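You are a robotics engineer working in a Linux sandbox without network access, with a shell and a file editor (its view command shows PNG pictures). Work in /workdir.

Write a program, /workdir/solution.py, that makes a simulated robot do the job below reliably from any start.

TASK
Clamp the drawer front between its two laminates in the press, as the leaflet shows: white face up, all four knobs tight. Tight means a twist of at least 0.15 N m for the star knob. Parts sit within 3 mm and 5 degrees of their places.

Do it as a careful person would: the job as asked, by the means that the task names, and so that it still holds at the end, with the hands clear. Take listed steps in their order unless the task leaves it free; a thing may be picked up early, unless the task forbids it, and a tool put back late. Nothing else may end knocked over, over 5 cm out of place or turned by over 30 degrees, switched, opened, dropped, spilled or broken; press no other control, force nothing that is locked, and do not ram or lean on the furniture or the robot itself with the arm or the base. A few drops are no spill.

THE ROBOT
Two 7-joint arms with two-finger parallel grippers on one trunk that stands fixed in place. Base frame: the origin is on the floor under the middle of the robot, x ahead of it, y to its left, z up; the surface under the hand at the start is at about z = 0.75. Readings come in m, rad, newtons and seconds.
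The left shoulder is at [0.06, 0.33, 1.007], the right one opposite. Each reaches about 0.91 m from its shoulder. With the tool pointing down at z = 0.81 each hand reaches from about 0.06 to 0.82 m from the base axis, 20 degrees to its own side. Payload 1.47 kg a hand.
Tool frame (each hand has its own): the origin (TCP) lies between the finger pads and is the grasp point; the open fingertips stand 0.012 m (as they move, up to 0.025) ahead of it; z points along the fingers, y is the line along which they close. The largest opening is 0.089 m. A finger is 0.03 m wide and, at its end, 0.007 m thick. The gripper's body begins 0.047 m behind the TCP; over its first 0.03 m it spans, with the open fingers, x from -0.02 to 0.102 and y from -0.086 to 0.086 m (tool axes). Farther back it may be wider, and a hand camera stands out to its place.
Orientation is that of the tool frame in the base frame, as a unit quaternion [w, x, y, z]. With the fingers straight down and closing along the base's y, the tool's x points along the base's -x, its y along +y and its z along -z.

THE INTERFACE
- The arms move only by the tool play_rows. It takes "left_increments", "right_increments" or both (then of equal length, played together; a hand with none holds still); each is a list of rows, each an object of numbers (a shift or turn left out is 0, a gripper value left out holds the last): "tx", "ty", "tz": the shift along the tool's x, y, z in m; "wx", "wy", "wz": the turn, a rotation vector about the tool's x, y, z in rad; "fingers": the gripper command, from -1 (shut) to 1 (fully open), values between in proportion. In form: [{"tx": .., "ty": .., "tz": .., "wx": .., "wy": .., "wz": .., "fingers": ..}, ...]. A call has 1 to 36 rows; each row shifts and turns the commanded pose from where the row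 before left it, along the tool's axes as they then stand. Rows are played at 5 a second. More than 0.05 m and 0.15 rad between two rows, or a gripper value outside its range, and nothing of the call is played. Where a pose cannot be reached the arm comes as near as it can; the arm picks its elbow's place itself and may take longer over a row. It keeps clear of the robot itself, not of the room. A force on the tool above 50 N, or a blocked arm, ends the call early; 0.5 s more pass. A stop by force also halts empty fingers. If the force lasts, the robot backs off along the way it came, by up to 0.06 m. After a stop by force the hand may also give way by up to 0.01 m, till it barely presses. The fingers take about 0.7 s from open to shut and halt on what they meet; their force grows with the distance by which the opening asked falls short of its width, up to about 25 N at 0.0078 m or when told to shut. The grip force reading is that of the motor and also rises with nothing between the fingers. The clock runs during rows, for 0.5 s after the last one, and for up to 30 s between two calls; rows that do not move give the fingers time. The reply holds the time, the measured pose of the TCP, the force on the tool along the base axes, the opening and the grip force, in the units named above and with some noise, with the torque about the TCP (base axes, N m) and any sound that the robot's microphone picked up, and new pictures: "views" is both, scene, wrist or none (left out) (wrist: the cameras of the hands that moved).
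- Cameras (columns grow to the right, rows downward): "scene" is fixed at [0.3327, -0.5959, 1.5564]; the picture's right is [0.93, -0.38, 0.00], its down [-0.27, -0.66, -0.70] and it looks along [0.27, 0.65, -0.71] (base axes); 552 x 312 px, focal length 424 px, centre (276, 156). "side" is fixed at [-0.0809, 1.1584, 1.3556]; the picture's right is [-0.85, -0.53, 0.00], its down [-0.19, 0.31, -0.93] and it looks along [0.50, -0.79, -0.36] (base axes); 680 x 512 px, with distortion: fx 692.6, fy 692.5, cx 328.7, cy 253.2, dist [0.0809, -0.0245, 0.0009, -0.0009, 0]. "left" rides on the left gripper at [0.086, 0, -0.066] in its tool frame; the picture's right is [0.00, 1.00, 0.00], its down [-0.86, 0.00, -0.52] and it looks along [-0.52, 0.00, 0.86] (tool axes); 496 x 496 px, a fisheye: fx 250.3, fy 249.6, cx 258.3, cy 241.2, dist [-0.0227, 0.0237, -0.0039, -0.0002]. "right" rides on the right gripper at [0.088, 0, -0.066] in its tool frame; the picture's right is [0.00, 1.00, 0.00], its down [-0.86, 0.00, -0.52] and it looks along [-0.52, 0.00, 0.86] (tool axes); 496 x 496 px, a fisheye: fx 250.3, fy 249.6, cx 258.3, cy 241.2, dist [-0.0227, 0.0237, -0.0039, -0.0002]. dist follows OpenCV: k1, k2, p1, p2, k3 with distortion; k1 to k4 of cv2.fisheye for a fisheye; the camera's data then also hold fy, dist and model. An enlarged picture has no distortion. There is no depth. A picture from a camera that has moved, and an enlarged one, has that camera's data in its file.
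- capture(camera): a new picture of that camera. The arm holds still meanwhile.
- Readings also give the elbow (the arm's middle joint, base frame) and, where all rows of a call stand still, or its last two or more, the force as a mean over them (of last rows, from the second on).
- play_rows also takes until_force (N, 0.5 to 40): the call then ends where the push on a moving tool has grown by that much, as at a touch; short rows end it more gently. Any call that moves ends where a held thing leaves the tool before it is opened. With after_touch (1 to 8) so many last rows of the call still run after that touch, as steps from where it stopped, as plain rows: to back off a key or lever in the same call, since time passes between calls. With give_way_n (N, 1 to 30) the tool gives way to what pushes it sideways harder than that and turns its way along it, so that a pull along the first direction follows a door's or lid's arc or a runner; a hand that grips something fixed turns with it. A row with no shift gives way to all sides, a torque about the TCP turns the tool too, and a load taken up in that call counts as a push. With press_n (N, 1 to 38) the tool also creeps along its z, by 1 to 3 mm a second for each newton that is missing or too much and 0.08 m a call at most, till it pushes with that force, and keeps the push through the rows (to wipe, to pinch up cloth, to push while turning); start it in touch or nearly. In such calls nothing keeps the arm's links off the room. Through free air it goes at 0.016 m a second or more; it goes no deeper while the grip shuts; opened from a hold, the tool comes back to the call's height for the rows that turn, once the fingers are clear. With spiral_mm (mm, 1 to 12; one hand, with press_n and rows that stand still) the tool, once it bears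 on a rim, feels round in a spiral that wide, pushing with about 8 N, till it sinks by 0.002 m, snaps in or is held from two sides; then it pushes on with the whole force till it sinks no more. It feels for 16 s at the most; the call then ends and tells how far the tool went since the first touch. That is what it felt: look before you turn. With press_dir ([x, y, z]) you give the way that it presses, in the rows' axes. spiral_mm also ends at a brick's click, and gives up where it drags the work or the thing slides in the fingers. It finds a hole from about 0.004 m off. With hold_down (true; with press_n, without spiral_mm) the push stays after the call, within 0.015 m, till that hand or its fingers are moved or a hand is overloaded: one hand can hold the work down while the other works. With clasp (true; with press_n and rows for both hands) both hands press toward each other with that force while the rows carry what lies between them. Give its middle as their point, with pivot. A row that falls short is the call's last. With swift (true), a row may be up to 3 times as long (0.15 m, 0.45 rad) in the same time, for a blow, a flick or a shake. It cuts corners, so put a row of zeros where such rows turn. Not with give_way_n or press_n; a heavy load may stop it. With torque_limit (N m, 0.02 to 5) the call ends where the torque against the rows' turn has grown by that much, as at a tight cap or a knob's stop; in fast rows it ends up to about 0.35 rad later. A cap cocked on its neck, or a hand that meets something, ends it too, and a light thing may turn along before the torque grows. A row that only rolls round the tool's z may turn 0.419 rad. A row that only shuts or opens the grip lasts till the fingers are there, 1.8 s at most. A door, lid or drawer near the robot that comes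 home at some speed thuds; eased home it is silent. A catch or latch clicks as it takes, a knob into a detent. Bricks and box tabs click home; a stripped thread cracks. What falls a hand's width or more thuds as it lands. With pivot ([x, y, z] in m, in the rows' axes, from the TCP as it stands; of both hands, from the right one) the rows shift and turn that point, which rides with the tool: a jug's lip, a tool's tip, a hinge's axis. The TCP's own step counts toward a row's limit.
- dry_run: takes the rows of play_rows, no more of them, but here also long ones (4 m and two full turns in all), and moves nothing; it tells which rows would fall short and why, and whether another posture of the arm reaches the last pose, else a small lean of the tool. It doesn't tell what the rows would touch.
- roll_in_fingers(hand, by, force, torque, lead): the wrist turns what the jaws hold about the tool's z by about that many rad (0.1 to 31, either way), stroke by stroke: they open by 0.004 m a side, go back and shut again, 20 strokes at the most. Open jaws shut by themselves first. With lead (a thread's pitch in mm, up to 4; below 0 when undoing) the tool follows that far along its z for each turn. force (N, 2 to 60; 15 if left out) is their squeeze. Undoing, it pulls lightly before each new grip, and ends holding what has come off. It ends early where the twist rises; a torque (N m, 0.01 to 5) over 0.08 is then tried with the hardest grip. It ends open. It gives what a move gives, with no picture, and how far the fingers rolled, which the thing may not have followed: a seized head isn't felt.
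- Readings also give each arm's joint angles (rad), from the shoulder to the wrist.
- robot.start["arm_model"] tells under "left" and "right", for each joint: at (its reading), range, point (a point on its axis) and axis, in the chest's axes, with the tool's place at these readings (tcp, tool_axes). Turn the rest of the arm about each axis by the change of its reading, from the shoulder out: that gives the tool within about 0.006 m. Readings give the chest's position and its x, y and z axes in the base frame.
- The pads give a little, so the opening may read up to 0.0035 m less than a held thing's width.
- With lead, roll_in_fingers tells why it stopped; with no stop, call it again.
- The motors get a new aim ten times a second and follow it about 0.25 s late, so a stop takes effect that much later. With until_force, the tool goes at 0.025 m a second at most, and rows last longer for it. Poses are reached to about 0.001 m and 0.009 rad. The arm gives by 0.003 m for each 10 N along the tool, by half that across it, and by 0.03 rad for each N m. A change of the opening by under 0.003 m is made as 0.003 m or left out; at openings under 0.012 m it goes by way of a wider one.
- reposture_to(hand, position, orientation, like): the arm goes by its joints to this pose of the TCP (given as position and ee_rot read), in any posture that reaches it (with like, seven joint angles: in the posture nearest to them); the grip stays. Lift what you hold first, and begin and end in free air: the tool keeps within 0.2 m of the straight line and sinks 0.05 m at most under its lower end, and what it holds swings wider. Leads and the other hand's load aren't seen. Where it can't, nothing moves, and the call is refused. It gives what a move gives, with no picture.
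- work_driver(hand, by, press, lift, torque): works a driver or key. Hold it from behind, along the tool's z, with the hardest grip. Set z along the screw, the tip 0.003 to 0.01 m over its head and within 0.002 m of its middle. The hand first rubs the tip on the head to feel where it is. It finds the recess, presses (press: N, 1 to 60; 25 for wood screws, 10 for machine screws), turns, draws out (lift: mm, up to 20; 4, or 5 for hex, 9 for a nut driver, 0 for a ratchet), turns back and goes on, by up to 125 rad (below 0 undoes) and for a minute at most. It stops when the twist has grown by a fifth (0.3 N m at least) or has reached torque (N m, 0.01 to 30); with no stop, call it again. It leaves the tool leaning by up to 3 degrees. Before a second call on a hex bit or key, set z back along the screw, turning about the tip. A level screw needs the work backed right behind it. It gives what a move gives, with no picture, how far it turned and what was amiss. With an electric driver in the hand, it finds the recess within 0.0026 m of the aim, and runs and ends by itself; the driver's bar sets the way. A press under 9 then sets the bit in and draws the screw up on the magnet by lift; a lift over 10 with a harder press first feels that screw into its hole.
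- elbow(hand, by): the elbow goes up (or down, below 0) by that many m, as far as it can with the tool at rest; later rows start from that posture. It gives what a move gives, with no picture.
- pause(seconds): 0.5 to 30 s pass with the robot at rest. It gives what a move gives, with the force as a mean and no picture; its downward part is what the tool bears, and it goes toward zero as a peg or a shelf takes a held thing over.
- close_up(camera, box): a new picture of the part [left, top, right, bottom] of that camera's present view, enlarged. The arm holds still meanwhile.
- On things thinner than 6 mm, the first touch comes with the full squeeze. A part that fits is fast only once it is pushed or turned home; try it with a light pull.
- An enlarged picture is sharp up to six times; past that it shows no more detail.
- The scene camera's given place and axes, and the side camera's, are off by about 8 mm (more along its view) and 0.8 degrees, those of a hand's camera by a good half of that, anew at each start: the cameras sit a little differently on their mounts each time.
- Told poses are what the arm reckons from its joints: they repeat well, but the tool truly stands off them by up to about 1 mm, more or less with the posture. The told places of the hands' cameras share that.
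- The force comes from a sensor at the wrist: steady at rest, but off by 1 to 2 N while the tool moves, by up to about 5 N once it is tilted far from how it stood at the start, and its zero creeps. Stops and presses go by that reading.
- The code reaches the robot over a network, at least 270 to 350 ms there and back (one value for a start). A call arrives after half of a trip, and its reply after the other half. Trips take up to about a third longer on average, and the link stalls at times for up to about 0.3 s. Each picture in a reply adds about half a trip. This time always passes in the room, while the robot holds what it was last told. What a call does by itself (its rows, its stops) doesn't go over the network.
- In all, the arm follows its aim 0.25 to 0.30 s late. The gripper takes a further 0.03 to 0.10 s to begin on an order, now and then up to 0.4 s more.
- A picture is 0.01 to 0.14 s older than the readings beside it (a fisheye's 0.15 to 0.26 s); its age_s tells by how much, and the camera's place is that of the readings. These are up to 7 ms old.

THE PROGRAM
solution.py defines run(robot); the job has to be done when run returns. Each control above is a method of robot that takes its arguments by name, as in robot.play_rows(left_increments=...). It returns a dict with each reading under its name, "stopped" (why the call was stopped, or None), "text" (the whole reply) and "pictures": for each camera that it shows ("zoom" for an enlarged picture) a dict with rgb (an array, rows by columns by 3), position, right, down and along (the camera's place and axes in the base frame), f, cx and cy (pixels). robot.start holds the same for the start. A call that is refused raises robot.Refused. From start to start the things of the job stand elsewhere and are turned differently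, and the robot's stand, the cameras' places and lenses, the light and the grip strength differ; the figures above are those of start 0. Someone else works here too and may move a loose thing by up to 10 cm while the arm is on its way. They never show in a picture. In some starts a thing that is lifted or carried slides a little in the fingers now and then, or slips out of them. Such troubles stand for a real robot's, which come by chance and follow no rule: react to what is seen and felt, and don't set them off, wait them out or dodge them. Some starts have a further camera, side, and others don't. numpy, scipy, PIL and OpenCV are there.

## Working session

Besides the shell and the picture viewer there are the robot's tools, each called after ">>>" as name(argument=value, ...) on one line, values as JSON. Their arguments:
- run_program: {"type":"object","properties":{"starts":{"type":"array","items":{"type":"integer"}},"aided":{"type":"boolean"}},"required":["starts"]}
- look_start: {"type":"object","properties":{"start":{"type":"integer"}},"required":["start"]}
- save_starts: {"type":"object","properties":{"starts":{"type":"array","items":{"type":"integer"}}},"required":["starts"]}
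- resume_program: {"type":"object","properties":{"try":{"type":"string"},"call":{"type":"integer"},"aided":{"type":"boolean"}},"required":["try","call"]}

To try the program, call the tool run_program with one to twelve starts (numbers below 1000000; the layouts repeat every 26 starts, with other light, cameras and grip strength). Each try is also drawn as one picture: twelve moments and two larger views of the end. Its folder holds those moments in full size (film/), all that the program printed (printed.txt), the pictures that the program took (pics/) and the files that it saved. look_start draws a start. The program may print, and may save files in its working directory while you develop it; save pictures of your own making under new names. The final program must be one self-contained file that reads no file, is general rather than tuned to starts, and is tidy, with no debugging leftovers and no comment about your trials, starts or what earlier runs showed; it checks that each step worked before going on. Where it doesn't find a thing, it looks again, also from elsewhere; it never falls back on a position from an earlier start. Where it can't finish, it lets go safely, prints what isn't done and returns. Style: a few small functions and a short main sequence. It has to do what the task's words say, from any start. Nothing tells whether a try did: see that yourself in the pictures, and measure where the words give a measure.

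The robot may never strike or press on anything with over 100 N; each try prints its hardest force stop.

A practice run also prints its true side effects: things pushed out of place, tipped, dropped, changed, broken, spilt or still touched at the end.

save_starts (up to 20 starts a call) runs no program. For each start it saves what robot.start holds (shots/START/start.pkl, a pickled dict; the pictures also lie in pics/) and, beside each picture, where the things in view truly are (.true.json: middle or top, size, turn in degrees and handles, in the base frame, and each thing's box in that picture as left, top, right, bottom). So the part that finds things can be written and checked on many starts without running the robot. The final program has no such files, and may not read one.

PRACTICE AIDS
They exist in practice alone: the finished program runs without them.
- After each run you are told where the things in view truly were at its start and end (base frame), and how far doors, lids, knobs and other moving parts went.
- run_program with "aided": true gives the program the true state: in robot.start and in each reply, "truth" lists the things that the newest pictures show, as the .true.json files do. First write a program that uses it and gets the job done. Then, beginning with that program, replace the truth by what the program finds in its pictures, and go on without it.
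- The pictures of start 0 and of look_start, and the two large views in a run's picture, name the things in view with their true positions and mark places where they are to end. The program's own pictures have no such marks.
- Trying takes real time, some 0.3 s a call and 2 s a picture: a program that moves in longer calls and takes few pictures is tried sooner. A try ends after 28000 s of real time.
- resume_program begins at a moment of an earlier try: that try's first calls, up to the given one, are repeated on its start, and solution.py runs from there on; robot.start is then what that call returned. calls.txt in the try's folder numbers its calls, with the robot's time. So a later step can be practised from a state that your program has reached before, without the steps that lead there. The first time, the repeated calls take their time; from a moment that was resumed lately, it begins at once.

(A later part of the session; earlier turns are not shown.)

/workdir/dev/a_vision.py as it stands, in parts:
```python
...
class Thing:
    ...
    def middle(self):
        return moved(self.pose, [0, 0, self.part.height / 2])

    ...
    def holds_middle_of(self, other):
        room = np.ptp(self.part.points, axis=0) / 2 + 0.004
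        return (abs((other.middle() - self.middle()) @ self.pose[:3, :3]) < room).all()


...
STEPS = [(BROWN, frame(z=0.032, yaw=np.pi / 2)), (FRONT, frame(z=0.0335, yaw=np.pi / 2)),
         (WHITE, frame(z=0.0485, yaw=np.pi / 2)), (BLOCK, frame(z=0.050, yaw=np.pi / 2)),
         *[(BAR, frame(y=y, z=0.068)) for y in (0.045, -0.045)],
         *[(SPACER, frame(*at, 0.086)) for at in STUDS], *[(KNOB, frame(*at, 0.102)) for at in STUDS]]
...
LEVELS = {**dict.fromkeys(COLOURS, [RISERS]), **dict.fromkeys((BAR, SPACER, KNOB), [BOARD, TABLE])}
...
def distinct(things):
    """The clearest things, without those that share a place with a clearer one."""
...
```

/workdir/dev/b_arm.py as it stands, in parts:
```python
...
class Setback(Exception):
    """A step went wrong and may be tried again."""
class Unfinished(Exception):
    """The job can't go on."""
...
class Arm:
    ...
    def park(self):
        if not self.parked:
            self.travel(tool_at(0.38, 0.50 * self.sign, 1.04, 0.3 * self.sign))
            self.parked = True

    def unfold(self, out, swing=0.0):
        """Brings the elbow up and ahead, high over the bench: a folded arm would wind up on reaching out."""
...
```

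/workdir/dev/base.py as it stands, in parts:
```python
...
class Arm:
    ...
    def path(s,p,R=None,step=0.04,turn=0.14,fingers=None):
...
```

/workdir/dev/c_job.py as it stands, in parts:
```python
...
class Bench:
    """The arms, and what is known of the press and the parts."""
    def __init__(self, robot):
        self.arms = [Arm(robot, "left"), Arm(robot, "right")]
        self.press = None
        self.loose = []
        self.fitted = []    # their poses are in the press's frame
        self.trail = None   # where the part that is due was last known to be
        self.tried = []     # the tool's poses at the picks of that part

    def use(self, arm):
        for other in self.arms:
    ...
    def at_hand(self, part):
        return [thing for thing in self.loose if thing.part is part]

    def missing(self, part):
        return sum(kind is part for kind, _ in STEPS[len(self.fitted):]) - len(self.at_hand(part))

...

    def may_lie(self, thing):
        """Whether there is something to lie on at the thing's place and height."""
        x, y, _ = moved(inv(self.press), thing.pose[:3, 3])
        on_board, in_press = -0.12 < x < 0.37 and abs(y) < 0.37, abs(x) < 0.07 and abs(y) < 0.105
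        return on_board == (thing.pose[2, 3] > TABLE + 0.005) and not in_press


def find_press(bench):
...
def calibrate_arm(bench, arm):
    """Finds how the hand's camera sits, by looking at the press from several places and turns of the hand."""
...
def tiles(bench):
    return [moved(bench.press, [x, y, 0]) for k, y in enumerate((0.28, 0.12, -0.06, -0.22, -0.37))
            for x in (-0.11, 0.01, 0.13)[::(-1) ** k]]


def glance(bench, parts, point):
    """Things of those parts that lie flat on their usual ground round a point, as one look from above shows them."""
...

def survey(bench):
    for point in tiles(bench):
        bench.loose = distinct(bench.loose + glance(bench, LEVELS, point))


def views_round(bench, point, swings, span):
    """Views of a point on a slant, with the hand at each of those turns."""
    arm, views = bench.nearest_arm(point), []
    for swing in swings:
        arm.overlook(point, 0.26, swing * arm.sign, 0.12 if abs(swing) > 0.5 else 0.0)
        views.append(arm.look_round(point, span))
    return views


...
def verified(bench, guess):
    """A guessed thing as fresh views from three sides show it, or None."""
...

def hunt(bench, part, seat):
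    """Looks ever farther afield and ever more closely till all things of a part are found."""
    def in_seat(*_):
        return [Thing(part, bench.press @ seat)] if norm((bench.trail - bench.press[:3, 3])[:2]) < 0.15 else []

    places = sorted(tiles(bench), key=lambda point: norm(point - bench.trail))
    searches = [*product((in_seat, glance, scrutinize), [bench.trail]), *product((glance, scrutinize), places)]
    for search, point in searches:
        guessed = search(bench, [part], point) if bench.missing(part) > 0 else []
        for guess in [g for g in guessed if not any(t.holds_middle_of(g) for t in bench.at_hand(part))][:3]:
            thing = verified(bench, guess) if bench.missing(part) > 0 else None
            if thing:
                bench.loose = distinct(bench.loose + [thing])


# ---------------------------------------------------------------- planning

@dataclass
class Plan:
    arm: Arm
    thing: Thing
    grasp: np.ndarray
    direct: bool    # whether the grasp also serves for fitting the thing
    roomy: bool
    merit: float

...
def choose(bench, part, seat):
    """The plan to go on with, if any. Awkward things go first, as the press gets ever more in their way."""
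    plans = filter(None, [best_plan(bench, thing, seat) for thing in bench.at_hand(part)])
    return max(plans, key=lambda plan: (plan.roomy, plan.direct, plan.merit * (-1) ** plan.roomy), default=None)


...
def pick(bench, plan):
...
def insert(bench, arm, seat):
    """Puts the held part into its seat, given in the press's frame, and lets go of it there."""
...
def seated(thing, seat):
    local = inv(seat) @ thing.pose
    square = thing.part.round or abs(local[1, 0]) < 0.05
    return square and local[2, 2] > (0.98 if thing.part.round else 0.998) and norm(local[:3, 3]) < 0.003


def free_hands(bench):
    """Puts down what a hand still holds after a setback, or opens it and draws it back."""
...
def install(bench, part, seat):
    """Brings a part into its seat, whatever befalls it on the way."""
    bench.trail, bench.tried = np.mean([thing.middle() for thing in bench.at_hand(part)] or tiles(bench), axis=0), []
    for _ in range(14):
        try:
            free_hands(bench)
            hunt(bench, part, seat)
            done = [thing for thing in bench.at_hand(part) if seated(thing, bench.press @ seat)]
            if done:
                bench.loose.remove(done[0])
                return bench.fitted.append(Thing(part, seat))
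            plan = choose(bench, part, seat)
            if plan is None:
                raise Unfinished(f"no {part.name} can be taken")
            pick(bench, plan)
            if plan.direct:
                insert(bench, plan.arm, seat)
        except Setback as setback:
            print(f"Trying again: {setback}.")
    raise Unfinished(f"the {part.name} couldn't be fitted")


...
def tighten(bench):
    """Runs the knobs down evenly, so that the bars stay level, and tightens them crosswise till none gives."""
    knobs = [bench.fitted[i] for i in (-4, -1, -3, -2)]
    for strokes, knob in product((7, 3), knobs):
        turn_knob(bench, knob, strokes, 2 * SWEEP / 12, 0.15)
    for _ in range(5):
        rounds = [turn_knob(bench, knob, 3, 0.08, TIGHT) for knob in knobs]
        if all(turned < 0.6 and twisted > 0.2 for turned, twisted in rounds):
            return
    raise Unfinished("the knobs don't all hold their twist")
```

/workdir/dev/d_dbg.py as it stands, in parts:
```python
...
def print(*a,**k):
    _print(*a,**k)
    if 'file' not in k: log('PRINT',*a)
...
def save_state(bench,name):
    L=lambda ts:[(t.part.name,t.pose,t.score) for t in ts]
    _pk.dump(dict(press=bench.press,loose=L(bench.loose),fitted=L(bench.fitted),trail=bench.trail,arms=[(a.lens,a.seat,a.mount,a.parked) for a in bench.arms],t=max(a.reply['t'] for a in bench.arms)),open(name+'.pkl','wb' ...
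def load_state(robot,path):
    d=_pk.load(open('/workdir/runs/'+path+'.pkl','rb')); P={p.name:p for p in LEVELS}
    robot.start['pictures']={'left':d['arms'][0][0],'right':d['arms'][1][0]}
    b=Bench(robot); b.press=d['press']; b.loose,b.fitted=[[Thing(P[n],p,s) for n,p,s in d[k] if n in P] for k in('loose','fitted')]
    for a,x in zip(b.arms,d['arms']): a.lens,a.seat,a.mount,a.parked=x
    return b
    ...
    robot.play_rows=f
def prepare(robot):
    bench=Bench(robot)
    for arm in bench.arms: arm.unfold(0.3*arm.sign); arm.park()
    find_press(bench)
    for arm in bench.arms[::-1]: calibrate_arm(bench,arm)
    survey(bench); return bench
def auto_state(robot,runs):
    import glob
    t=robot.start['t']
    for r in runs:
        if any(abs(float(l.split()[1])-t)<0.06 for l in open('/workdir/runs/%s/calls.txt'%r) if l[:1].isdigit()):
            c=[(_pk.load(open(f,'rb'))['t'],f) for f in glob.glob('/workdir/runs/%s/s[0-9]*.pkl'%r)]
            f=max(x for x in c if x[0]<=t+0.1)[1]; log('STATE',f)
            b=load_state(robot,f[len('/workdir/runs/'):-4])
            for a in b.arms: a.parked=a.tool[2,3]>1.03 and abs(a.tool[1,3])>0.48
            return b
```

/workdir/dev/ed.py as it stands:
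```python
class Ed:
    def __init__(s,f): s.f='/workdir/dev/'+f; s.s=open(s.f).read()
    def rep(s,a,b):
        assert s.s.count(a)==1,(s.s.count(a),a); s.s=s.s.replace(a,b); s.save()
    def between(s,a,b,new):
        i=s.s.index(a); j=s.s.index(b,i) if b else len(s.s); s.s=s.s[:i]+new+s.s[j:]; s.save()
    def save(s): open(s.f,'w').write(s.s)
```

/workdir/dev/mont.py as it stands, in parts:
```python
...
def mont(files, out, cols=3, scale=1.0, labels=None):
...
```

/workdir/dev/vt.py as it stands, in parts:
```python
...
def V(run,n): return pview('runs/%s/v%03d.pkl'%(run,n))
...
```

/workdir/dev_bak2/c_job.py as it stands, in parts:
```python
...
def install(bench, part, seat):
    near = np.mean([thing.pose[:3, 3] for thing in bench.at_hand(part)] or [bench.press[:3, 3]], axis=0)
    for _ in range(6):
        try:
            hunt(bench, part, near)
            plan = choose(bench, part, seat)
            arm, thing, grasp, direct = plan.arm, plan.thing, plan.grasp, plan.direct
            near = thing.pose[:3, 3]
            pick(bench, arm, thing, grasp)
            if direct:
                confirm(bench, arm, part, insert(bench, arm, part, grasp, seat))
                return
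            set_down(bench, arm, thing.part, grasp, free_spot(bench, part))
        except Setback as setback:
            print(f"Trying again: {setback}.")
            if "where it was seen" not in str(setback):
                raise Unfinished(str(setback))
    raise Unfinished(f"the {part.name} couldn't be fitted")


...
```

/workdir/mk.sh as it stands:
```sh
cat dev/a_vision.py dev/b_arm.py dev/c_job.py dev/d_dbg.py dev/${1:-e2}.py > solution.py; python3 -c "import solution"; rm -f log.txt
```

```bash
cd /workdir && python3 - <<'E'
import sys; sys.path.insert(0,'dev')
from vt import *
L=[('025_start4',66),('025_start4',67),('025_start4',68),('025_start6',61),('025_start6',62),('025_start6',63),('025_start8',34),('025_start8',35)]
mont([(V(r,n).image**2).clip(0,255).astype(np.uint8)[...,::-1].copy() for r,n in L],'v/m.png',4,0.7,['%s v%d'%x for x in L])
E
grep -A14 "INJECT drawer" runs/025_start0/log.txt | cut -c1-200 | tail -11; grep -A40 "INJECT red" runs/025_start6/log.txt | grep -v "\[\]$\|unfold" | cut -c1-200 | head -12
```

```text
   search hunt t316 v39 drawer front [0.597 0.114 0.92 ] []
   unfold left (np.float64(-0.3824102817022102), np.float64(0.0010379651013483482)) [0.225, 0.105, 0.169, 1.735, -0.023, 1.302, 0.014]
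   unfold left (np.float64(-0.3218945897949975), np.float64(1.6405222731941356)) [0.201, 0.108, 0.129, 1.731, -0.016, 1.306, 1.653]
   search hunt t336 v42 drawer front [0.597 0.114 0.92 ] ['0.83(0.5997 0.1292 0.8164 y93.1 p-8.9 r-0.4)TRUE d[1, 0, 2] yaw -87.0 tilt 9', '0.35(0.5976 0.1275 0.8329 y90.4 p6.0 r-4.4)TRUE d[-2, 0, 18] 
   fit verified v43 drawer front 0.90 [ 0.  -0.3 -0.1 -0.3  0.1  0.1] (0.6000 0.1293 0.8163 y93.2 p-8.8 r-0.7) TRUE d[1, 0, 2] yaw -87.0 tilt 9
PLAN t380 drawer front [0.     0.     0.0335] left (0.6000 0.1293 0.8163 y93.2 p-8.8 r-0.7) tool (0.5999 0.1255 0.8407 y-86.8 p8.8 r-179.3) direct True True [-0.     0.     0.017]
   fit look_again v46 drawer front 0.90 [-0.2  0.4 -0.  -0.  -0.  -0. ] (0.5997 0.1290 0.8162 y93.1 p-8.8 r-0.7) TRUE d[1, 0, 2] yaw -87.0 tilt 9
   settle [-0.  -0.3 -0.2 -0.2  0.1 -0.2] swing -1.15 spare 0.113 [0.059, 0.527, 0.436, 1.632, -0.393, 1.122, -0.874]
   lower pick left -0.5 xy [-0.5  0.7] [0.3, -0.5, -0.1] 0.0688 
   !! t400 left (0.5994 0.1250 0.9454 y-87.1 p4.2 r-179.6) 0.0467 {} stopped in row 5 (left hand): the held thing left the tool; the commanded pose is now the measured one
PRINT Trying again: the left arm was stopped: stopped in row 5 (left hand): the held thing left the tool; the commanded pose is now the measured one.
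INJECT red block row 11 [ 0.002 -0.041  0.178] -> [[0.022, -0.095, 0.071, -50.0, 45]]
   !! t448 left (0.5968 0.0741 0.9458 y-67.2 p0.1 r-179.8) 0.0464 {} injected drop
PRINT Trying again: the left arm was stopped: injected drop.
   fit verified v57 red block 0.29 [ 0.9 -0.3  1.4  0.6  1.5  0.7] (0.5952 0.1158 0.8194 y90.7 p1.5 r0.6) TRUE d[-22, 96, -11] yaw -50.0 tilt 45
   search hunt t644 v81 red block [0.605 0.055 0.768] ['0.79(0.6173 0.0267 0.8327 y-49.8 p37.8 r27.4)TRUE d[0, 0, 0] yaw -50.0 tilt 45']
   fit verified v82 red block 0.86 [ 0.1  0.3  0.1  0.5  0.  -0.1] (0.6176 0.0266 0.8329 y-49.9 p37.8 r27.8) TRUE d[1, 0, 0] yaw -50.0 tilt 45
PLAN t688 red block [0.   0.   0.05] right (0.6176 0.0266 0.8329 y-49.9 p37.8 r27.8) tool (0.6192 0.0042 0.8505 y-55.9 p27.5 r-155.4) direct True True [-0.007  0.     0.018]
   fit look_again v85 red block 0.81 [-0.  -0.4 -0.   0.  -0.   0. ] (0.6173 0.0265 0.8327 y-49.9 p37.8 r27.9) TRUE d[0, 0, 0] yaw -50.0 tilt 45
   settle [-0.2  0.4  0.3  0.1  0.   0.2] swing -1.52 spare 0.157 [0.119, 0.483, 0.36, 1.834, 0.672, 0.578, 0.974]
   lower pick left 0.3 xy [ 0.3 -0.3] [-0.1, -0.4, -0.1] 0.0688 
   in_hand v86 red block 0.88 [ 0.3 -0.2 -0.5 -0.  -0.3 -0.2] TRUE d[0, 0, 0] yaw 90.0 tilt 1
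   fit sight_press v87 press without its bed 0.61 [ 0.2  0.6 -0.1  0.   0.   0.2] (0.5951 0.1155 0.7679 y0.3 p0.0 r0.0) 
```

View /workdir/v/m.png

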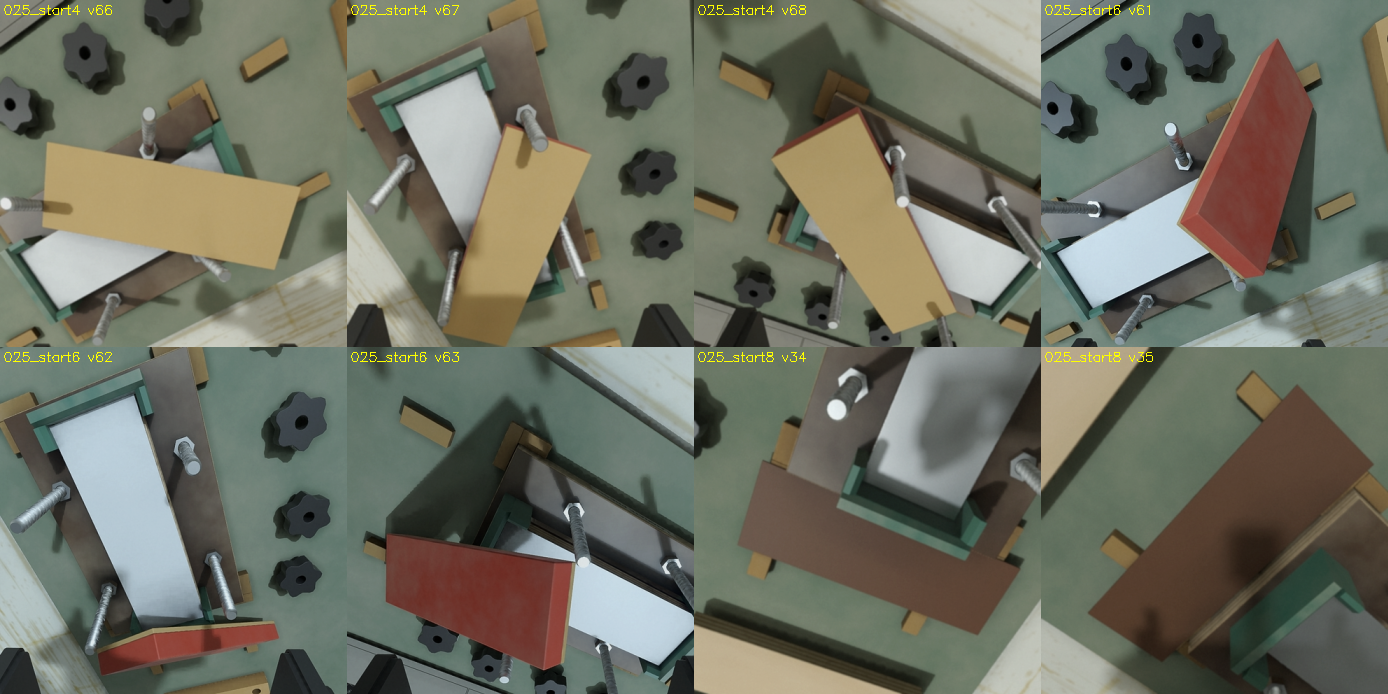

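```bash
cd /workdir && cp -r dev dev_bak3 && grep -l "left the tool" runs/0*/printed.txt | tr '\n' ' '; echo; grep -h "left the tool" runs/020_start0/*.txt runs/020_start11/*.txt | cut -c1-200 | head; cat dev/e8.py; cat dev/e7.py | head -30
```

```text
runs/007_start0/printed.txt runs/008_start0/printed.txt runs/014_start8/printed.txt runs/017_start54/printed.txt runs/017_start66/printed.txt runs/017_start69/printed.txt runs/020_start0/printed.txt runs/020_start18/printed.txt runs/020_start5/printed.txt runs/020_start7/printed.txt runs/022_start9/printed.txt runs/025_start0/printed.txt runs/025_start11/printed.txt 
   !! t283 left (0.6031 0.3131 0.9451 y-17.2 p-0.1 r-179.6) 0.0467 {'heard': 'thud'} stopped in row 7 (left hand): the held thing left the tool; the commanded pose is now the measured one
Trying again: the left arm was stopped: stopped in row 7 (left hand): the held thing left the tool; the commanded pose is now the measured one.
UNFINISHED the left arm was stopped: stopped in row 7 (left hand): the held thing left the tool; the commanded pose is now the measured one 1
def truth_of(reply,name):
    tr=reply.get('truth'); 
    if isinstance(tr,dict): tr=tr.get('things',tr)
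    for t in tr:
        if name in t['name']: return t
def run(robot):
    bench=Bench(robot); arm=bench.arms[0]
    arm.unfold(0.3)
    def where(name='brown'):
        t=truth_of(robot.capture(camera='left'),name); return t
    def T(t,z): return frame(*t['centre'][:2],z,np.radians((t['yaw']+110)%180-110))
    def S(t): return '%s y%d t%d'%(t['centre'],t['yaw'],t['tilt'])
    t=truth_of(robot.start,'brown'); g=grasp_of(BROWN,(0,0,0))
    tool=T(t,0.778)@g
    arm.travel(raised(tool,0.04),0.069); arm.lower(tool); arm.jaws(0.047)
    spot=frame(0.40,t['centre'][1]+0.02,TABLE,-1.2)
    arm.move(raised(arm.tool,0.02),raised(spot@g,0.045)); arm.lower(spot@g,3); arm.jaws(0.069); arm.move(raised(arm.tool,0.04))
    for gap,push in ((0.013,0),(0.013,-0.002),(0.006,0),(0.006,0.002),(0.013,0.002)):
        t=where(); tool=T(t,TABLE)@g
        arm.jaws(0.056+gap); arm.settle(raised(tool,0.012)); left=arm.lower(raised(tool,-0.004),3)-0.004
        if push: arm.move(raised(arm.tool,-push))
        arm.jaws(0.047); f=arm.reply['left_force']; w=arm.opening
        ok=arm.play(arm.rows_through([raised(arm.tool,0.03)],0.02)+[STILL]*3); t2=where()
        print('gap',gap,'push',push,'left %.1f'%(left*1e3),'F',f,'w',w,arm.opening,ok,S(t2))
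        if ok and holds(arm,BROWN):
            ok=arm.play([{'tx':0.04},{'tx':0.04},{'tx':-0.04},{'tx':-0.04},{'ty':0.04},{'ty':-0.04},STILL,STILL]); print('   shaken',ok,S(where()))
            arm.lower(raised(tool,0.0),3)
        arm.jaws(0.069); arm.move(raised(tool,0.04))
    # drag with two fingertips
    for force in (3,6):
        t=where(); P=T(t,TABLE); gg=tool_at(0,0,0.0015+fingertip(0.034),0)
        arm.jaws(0.034); arm.settle(raised(P@gg,0.008)); arm.lower(raised(P@gg,-0.003),2)
        D=frame(0.02,0.01,0,0.3*(1 if force==3 else -1))
        goal=P@D@inv(P)@arm.tool
        arm.play([STILL]*3+arm.rows_through([goal],0.005)+[STILL],press_n=force)
        print('drag',force,arm.reply['stopped'],arm.reply['left_force'])
        arm.move(raised(arm.tool,0.04)); t2=where(); print('   error',mm(inv(P@D)@T(t2,TABLE)))
NAME={BROWN:'brown',FRONT:'plywood',WHITE:'white',BLOCK:'red',BAR:'clamping',SPACER:'spacer',KNOB:'star'}
def things(tr): return tr.get('things',tr) if isinstance(tr,dict) else (tr or [])
def drop_one(robot,bench,rng,part,seat,seen):
    plan=choose(bench,part,seat); arm=plan.arm
    pick(bench,arm,plan.thing,plan.grasp)
    m,turn=best_spin(arm,Thing(part,bench.press@seat),plan.grasp,bench.obstacles())
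    hover=raised(bench.press@seat@turn@plan.grasp,STUD_TOP+(0.028 if part in (SPACER,KNOB) else 0.016)-seat[2,3])
    if not plan.direct: hover=raised(arm.tool,0.15)
    u=rng.random()
    if u<0.6:
        rows=arm.rows_through([raised(t,max(0,CRUISE-t[2,3])) for t in (arm.tool,hover)]+[hover],0.045)
        k=int(rng.integers(1,len(rows))); rows[k].update(fingers(part.width+0.01)); arm.play(rows[:k+3]); ph='travel %d/%d'%(k,len(rows))
    else:
        arm.travel(hover); d=rng.uniform(0,0.024 if part in (SPACER,KNOB) else 0.02)*(u>0.75); arm.move(raised(hover,-d)); arm.jaws(part.width+0.01); ph='hover -%.0f'%(d*1e3)
    at=arm.tool[:3,3].copy()
    arm.move(raised(arm.tool,0.08))
    arm=bench.nearest_arm(at); arm.overlook(np.r_[at[:2],BOARD],0.33); arm.look_round(np.r_[at[:2],BOARD],0.35)
    cands=[t for t in things(TRUTH[0])+things(robot.capture(camera='scene').get('truth')) if NAME[part] in t['name']]
    known=[t.pose[:2,3] for t in bench.at_hand(part)+[t for t in bench.stack() if t.part is part]]+seen.setdefault(part,[])
    new=[t for t in cands if all(norm(np.array(t['centre'][:2])-p)>0.006 for p in known)]
    if not new: print('DROP',part.name,ph,(at-bench.press[:3,3]).round(3),'-> lost'); return
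    t=min(new,key=lambda t:norm(t['centre']-at)); c=np.array(t['centre']); seen[part].append(c[:2])
    n0=_n[0]+1
    p=np.r_[c[:2],BOARD]
    try:
        arm=bench.nearest_arm(p); arm.overlook(p,0.27); arm.look_round(p,0.16)
        for sl in (1.7,-2.2):
            arm.overlook(p,0.26,sl*arm.sign,0.12); arm.look_round(c,0.11)
    except Setback as e: log('view',e)
    log('DROP',part.name,ph,(at-bench.press[:3,3]).round(3),'->',(c-bench.press[:3,3]).round(3),'yaw',t['yaw'],'tilt',t['tilt'],'v',n0)
```

```bash
cd /workdir && python3 - <<'E'
import sys; sys.path.insert(0,'dev')
from ed import Ed
e=Ed('c_job.py')
e.rep("""        self.tried = []     # the tool's poses at the picks of that part
""","""        self.tried = []     # the tool's poses at the picks of that part
        self.lost = {}      # how many things of each part the last hunt didn't find
""")
e.rep("""    def may_lie(self, thing):""","""    def turn_to(self, part):
        self.trail, self.tried = np.mean([thing.middle() for thing in self.at_hand(part)] or tiles(self), axis=0), []

    def may_lie(self, thing):""")
e.between("def survey(bench):","def views_round","")
e.between("def hunt(bench, part, seat):","# ---------------------------------------------------------------- planning",'''def hunt(bench, part, seat):
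    """Looks ever farther afield and ever more closely till all things of a part are found."""
    def in_seat(*_):
        return [Thing(part, bench.press @ seat)] if norm((bench.trail - bench.press[:3, 3])[:2]) < 0.15 else []

    places = sorted(tiles(bench), key=lambda point: norm(point - bench.trail))
    for search, point in [*product((in_seat, glance, scrutinize), [bench.trail]), *product((glance, scrutinize), places)]:
        guessed = search(bench, [part], point) if bench.missing(part) > 0 else []
        for guess in [g for g in guessed if not any(t.holds_middle_of(g) for t in bench.at_hand(part))][:3]:
            thing = verified(bench, guess) if bench.missing(part) > 0 else None
            if thing:
                bench.loose = distinct(bench.loose + [thing])
    bench.lost[part] = bench.missing(part)


def survey(bench):
    """Finds all the parts before any is touched."""
    for point in tiles(bench):
        bench.loose = distinct(bench.loose + glance(bench, LEVELS, point))
    for part, seat in dict(STEPS).items():
        bench.turn_to(part)
        hunt(bench, part, seat)


''')
e.rep("""    bench.trail, bench.tried = np.mean([thing.middle() for thing in bench.at_hand(part)] or tiles(bench), axis=0), []
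    for _ in range(14):
        try:
            free_hands(bench)
            hunt(bench, part, seat)
            done = [thing for thing in bench.at_hand(part) if seated(thing, bench.press @ seat)]
            if done:
                bench.loose.remove(done[0])
                return bench.fitted.append(Thing(part, seat))
            plan = choose(bench, part, seat)
            if plan is None:
                raise Unfinished(f"no {part.name} can be taken")
            pick(bench, plan)
            if plan.direct:
                insert(bench, plan.arm, seat)
        except Setback as setback:
            print(f"Trying again: {setback}.")
    raise Unfinished(f"the {part.name} couldn't be fitted")
""","""    for _ in range(6):
        free_hands(bench)
        if bench.missing(part) > bench.lost[part] or not bench.at_hand(part):
            hunt(bench, part, seat)
        done = [thing for thing in bench.at_hand(part) if seated(thing, bench.press @ seat)]
        if done:
            bench.loose.remove(done[0])
            return bench.fitted.append(Thing(part, seat))
        plan = choose(bench, part, seat)
        if plan is None:
            raise Unfinished(f"no {part.name} can be taken")
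        pick(bench, plan)
        if plan.direct:
            insert(bench, plan.arm, seat)
    raise Setback(f"the {part.name} isn't fitted yet")
""")
e.rep('''"""Brings a part into its seat, whatever befalls it on the way."""''','''"""Brings a part into its seat, by way of a better place to take it from if need be."""''')
e.rep('''"""Runs the knobs down evenly, so that the bars stay level, and tightens them crosswise till none gives."""
''','''"""Runs the knobs down evenly, so that the bars stay level, and tightens them crosswise till none gives."""
    free_hands(bench)
''')
e.s+='''

# ---------------------------------------------------------------- the job

def attempt(step, bench, *details):
    """Does a step, and takes it up again after each setback."""
    for _ in range(10):
        try:
            return step(bench, *details)
        except Setback as setback:
            print(f"Trying again: {setback}.")
    raise Unfinished("a step failed time and again")


def get_ready(bench):
    for arm in bench.arms:
        arm.unfold(0.3 * arm.sign)
        arm.park()


def withdraw(bench):
    free_hands(bench)
    for arm in bench.arms:
        arm.park()


def run(robot):
    bench = Bench(robot)
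    try:
        attempt(get_ready, bench)
        attempt(find_press, bench)
        for arm in reversed(bench.arms):
            attempt(calibrate_arm, bench, arm)
        attempt(survey, bench)
        for part, seat in STEPS:
            bench.turn_to(part)
            attempt(install, bench, part, seat)
        attempt(tighten, bench)
        print("The press is loaded and all four knobs are tight.")
    except (Unfinished, robot.Refused) as trouble:
        left = [f"fit a {part.name}" for part, _ in STEPS[len(bench.fitted):]] + ["tighten the knobs"]
        print(f"Stopped: {trouble}. Still to do: {', '.join(left)}.")
    try:
        attempt(withdraw, bench)
    except (Unfinished, robot.Refused) as trouble:
        print(f"The hands aren't clear: {trouble}.")
'''
e.save()
e=Ed('d_dbg.py')
e.rep("trail=bench.trail,","trail=bench.trail,lost={p.name:n for p,n in bench.lost.items()},")
e.rep("    return b\ndef inject","    b.lost={p:d.get('lost',{}).get(p.name,0) for p in LEVELS}\n    return b\ndef inject")
e.between("def prepare(robot):","def auto_state",'''def prepare(robot):
    bench=Bench(robot); get_ready(bench); find_press(bench)
    for arm in bench.arms[::-1]: calibrate_arm(bench,arm)
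    survey(bench); return bench
def go_on(bench,upto=15):
    t0=_time.time()
    try:
        for part,seat in STEPS[len(bench.fitted):upto]: bench.turn_to(part); attempt(install,bench,part,seat)
        if upto>14: attempt(tighten,bench)
    except Unfinished as e: print('UNFINISHED',e,len(bench.fitted)); save_state(bench,'end')
    attempt(withdraw,bench); print('real %.0f'%(_time.time()-t0))
''')
E
cat > dev/e0.py <<'E'
_run=run
def run(robot):
    t0=_time.time(); _run(robot); save_state(BENCH[0],'end'); print('real %.0f'%(_time.time()-t0))
E
cat > dev/e10.py <<'E'
def run(robot):
    bench=load_state(robot,'017_start53/s14'); go_on(bench)
E
sh mk.sh e10; sed -n 350,356p runs/017_start53/calls.txt
```

```text
350 762.2 s play_rows
351 768.6 s play_rows
352 770.0 s play_rows
353 771.7 s play_rows
354 772.1 s close_up
```

>>> resume_program(try="017_start53", call=354)

```text
start 53: the program ran to its end; ended at 1457 s after 298 calls; force stops 0; side effects: none; picture: runs/026_start53/film.png
truly, at the start (base frame, m): brown backing laminate middle [0.605, 0.225, 0.779], turned 0.0 degrees; plywood drawer front middle [0.605, 0.311, 0.785], turned 0.0 degrees; white face laminate middle [0.605, 0.397, 0.779], turned 0.0 degrees; red pressing block middle [0.605, -0.095, 0.787], turned 0.0 degrees; clamping bar middle [0.692, -0.165, 0.777], turned -173.0 degrees; clamping bar middle [0.605, -0.221, 0.777], turned 0.0 degrees; steel spacer middle [0.479, -0.222, 0.773], turned 2.0 degrees; steel spacer middle [0.64, -0.266, 0.773], turned 123.0 degrees; steel spacer middle [0.8, -0.197, 0.773], turned -157.0 degrees; steel spacer middle [0.679, -0.336, 0.755], turned -22.0 degrees; star knob middle [0.725, 0.17, 0.779], turned -90.0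 degrees; star knob middle [0.725, 0.1, 0.779], turned -90.0 degrees; star knob middle [0.725, 0.03, 0.779], turned -90.0 degrees; star knob middle [0.725, -0.04, 0.779], turned -90.0 degrees; laminate press middle [0.595, 0.065, 0.823], turned -90.0 degrees; laminate chip middle [0.39, -0.215, 0.751], turned -30.0 degrees
truly, at the end (base frame, m): brown backing laminate middle [0.595, 0.066, 0.8], turned -90.0 degrees; plywood drawer front middle [0.595, 0.065, 0.808], turned -90.0 degrees; white face laminate middle [0.595, 0.066, 0.816], turned -90.0 degrees; red pressing block middle [0.595, 0.065, 0.826], turned 90.0 degrees; clamping bar middle [0.595, 0.111, 0.844], turned -180.0 degrees; clamping bar middle [0.595, 0.02, 0.844], turned 0.0 degrees; steel spacer middle [0.547, 0.021, 0.858], turned 6.0 degrees; steel spacer middle [0.642, 0.019, 0.858], turned 152.0 degrees; steel spacer middle [0.644, 0.11, 0.858], turned -143.0 degrees; steel spacer middle [0.547, 0.111, 0.858], turned 112.0 degrees; star knob middle [0.643, 0.02, 0.874], turned -150.0 degrees; star knob middle [0.547, 0.02, 0.874], turned -82.0 degrees; star knob middle [0.643, 0.11, 0.874], turned -165.0 degrees; star knob middle [0.547, 0.11, 0.874], turned -148.0 degrees; used sanding disc middle [0.535, 0.555, 0.851], turned -90.0 degrees; grinder pad middle [0.535, 0.555, 0.844], turned to 0.0 degrees (shut 0.0, open 360.0)
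truly, parts that move: grinder pad turns from 0 (shut) to 360 (open) degrees: 0 at the start, 0 to 0 on the way, 0 at the end
real 1305
```

```bash
cd /workdir && grep -v settle runs/026_start53/log.txt | grep -v "lower take" | cut -c1-200
```

```text
   !! t772 left (0.5399 0.0235 0.9614 y-31.0 p-32.9 r-179.5) 0.0492 {'5.42 times; it has an f, cx and cy of its own': ''} None
   !! t772 right (0.3807 -0.4998 1.0416 y-16.9 p-0.1 r179.9) 0.0488 {'5.42 times; it has an f, cx and cy of its own': ''} None
   unfold left (np.float64(-0.36114556555314736), np.float64(2.4000000000000004)) [0.312, 0.103, 0.051, 1.735, -0.005, 1.3, 2.405]
TURN [0.048  0.045  0.0953] (7, 0.39999999999999997, 0.15) [33.63  0.  ] t862
TURN [-0.048  -0.045   0.0953] (7, 0.39999999999999997, 0.15) [33.65  0.  ] t945
TURN [-0.048   0.045   0.0953] (7, 0.39999999999999997, 0.15) [33.64  0.  ] t1029
TURN [ 0.048  -0.045   0.0953] (7, 0.39999999999999997, 0.15) [33.62  0.  ] t1112
TURN [0.048  0.045  0.0946] (3, 0.39999999999999997, 0.15) [3.79 0.06] t1133
TURN [-0.048  -0.045   0.0945] (3, 0.39999999999999997, 0.15) [4.07 0.06] t1160
TURN [-0.048   0.045   0.0945] (3, 0.39999999999999997, 0.15) [4.37 0.1 ] t1182
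TURN [ 0.048  -0.045   0.0945] (3, 0.39999999999999997, 0.15) [4.   0.21] t1206
TURN [0.048  0.045  0.0945] (3, 0.08, 0.33) [0.81 0.11] t1232
TURN [-0.048  -0.045   0.0945] (3, 0.08, 0.33) [0.51 0.11] t1252
TURN [-0.048   0.045   0.0945] (3, 0.08, 0.33) [0.77 0.19] t1274
TURN [ 0.048  -0.045   0.0945] (3, 0.08, 0.33) [0.52 0.24] t1294
TURN [0.048  0.045  0.0945] (3, 0.08, 0.33) [0.47 0.67] t1314
TURN [-0.048  -0.045   0.0945] (3, 0.08, 0.33) [0.37 0.65] t1330
TURN [-0.048   0.045   0.0945] (3, 0.08, 0.33) [0.07 0.84] t1349
TURN [ 0.048  -0.045   0.0945] (3, 0.08, 0.33) [1.1  0.43] t1378
TURN [0.048  0.045  0.0945] (3, 0.08, 0.33) [0.01 0.49] t1396
TURN [-0.048  -0.045   0.0945] (3, 0.08, 0.33) [0.01 0.48] t1412
TURN [-0.048   0.045   0.0945] (3, 0.08, 0.33) [0.01 0.6 ] t1432
TURN [ 0.048  -0.045   0.0945] (3, 0.08, 0.33) [0.08 0.5 ] t1453
PRINT real 1305
```

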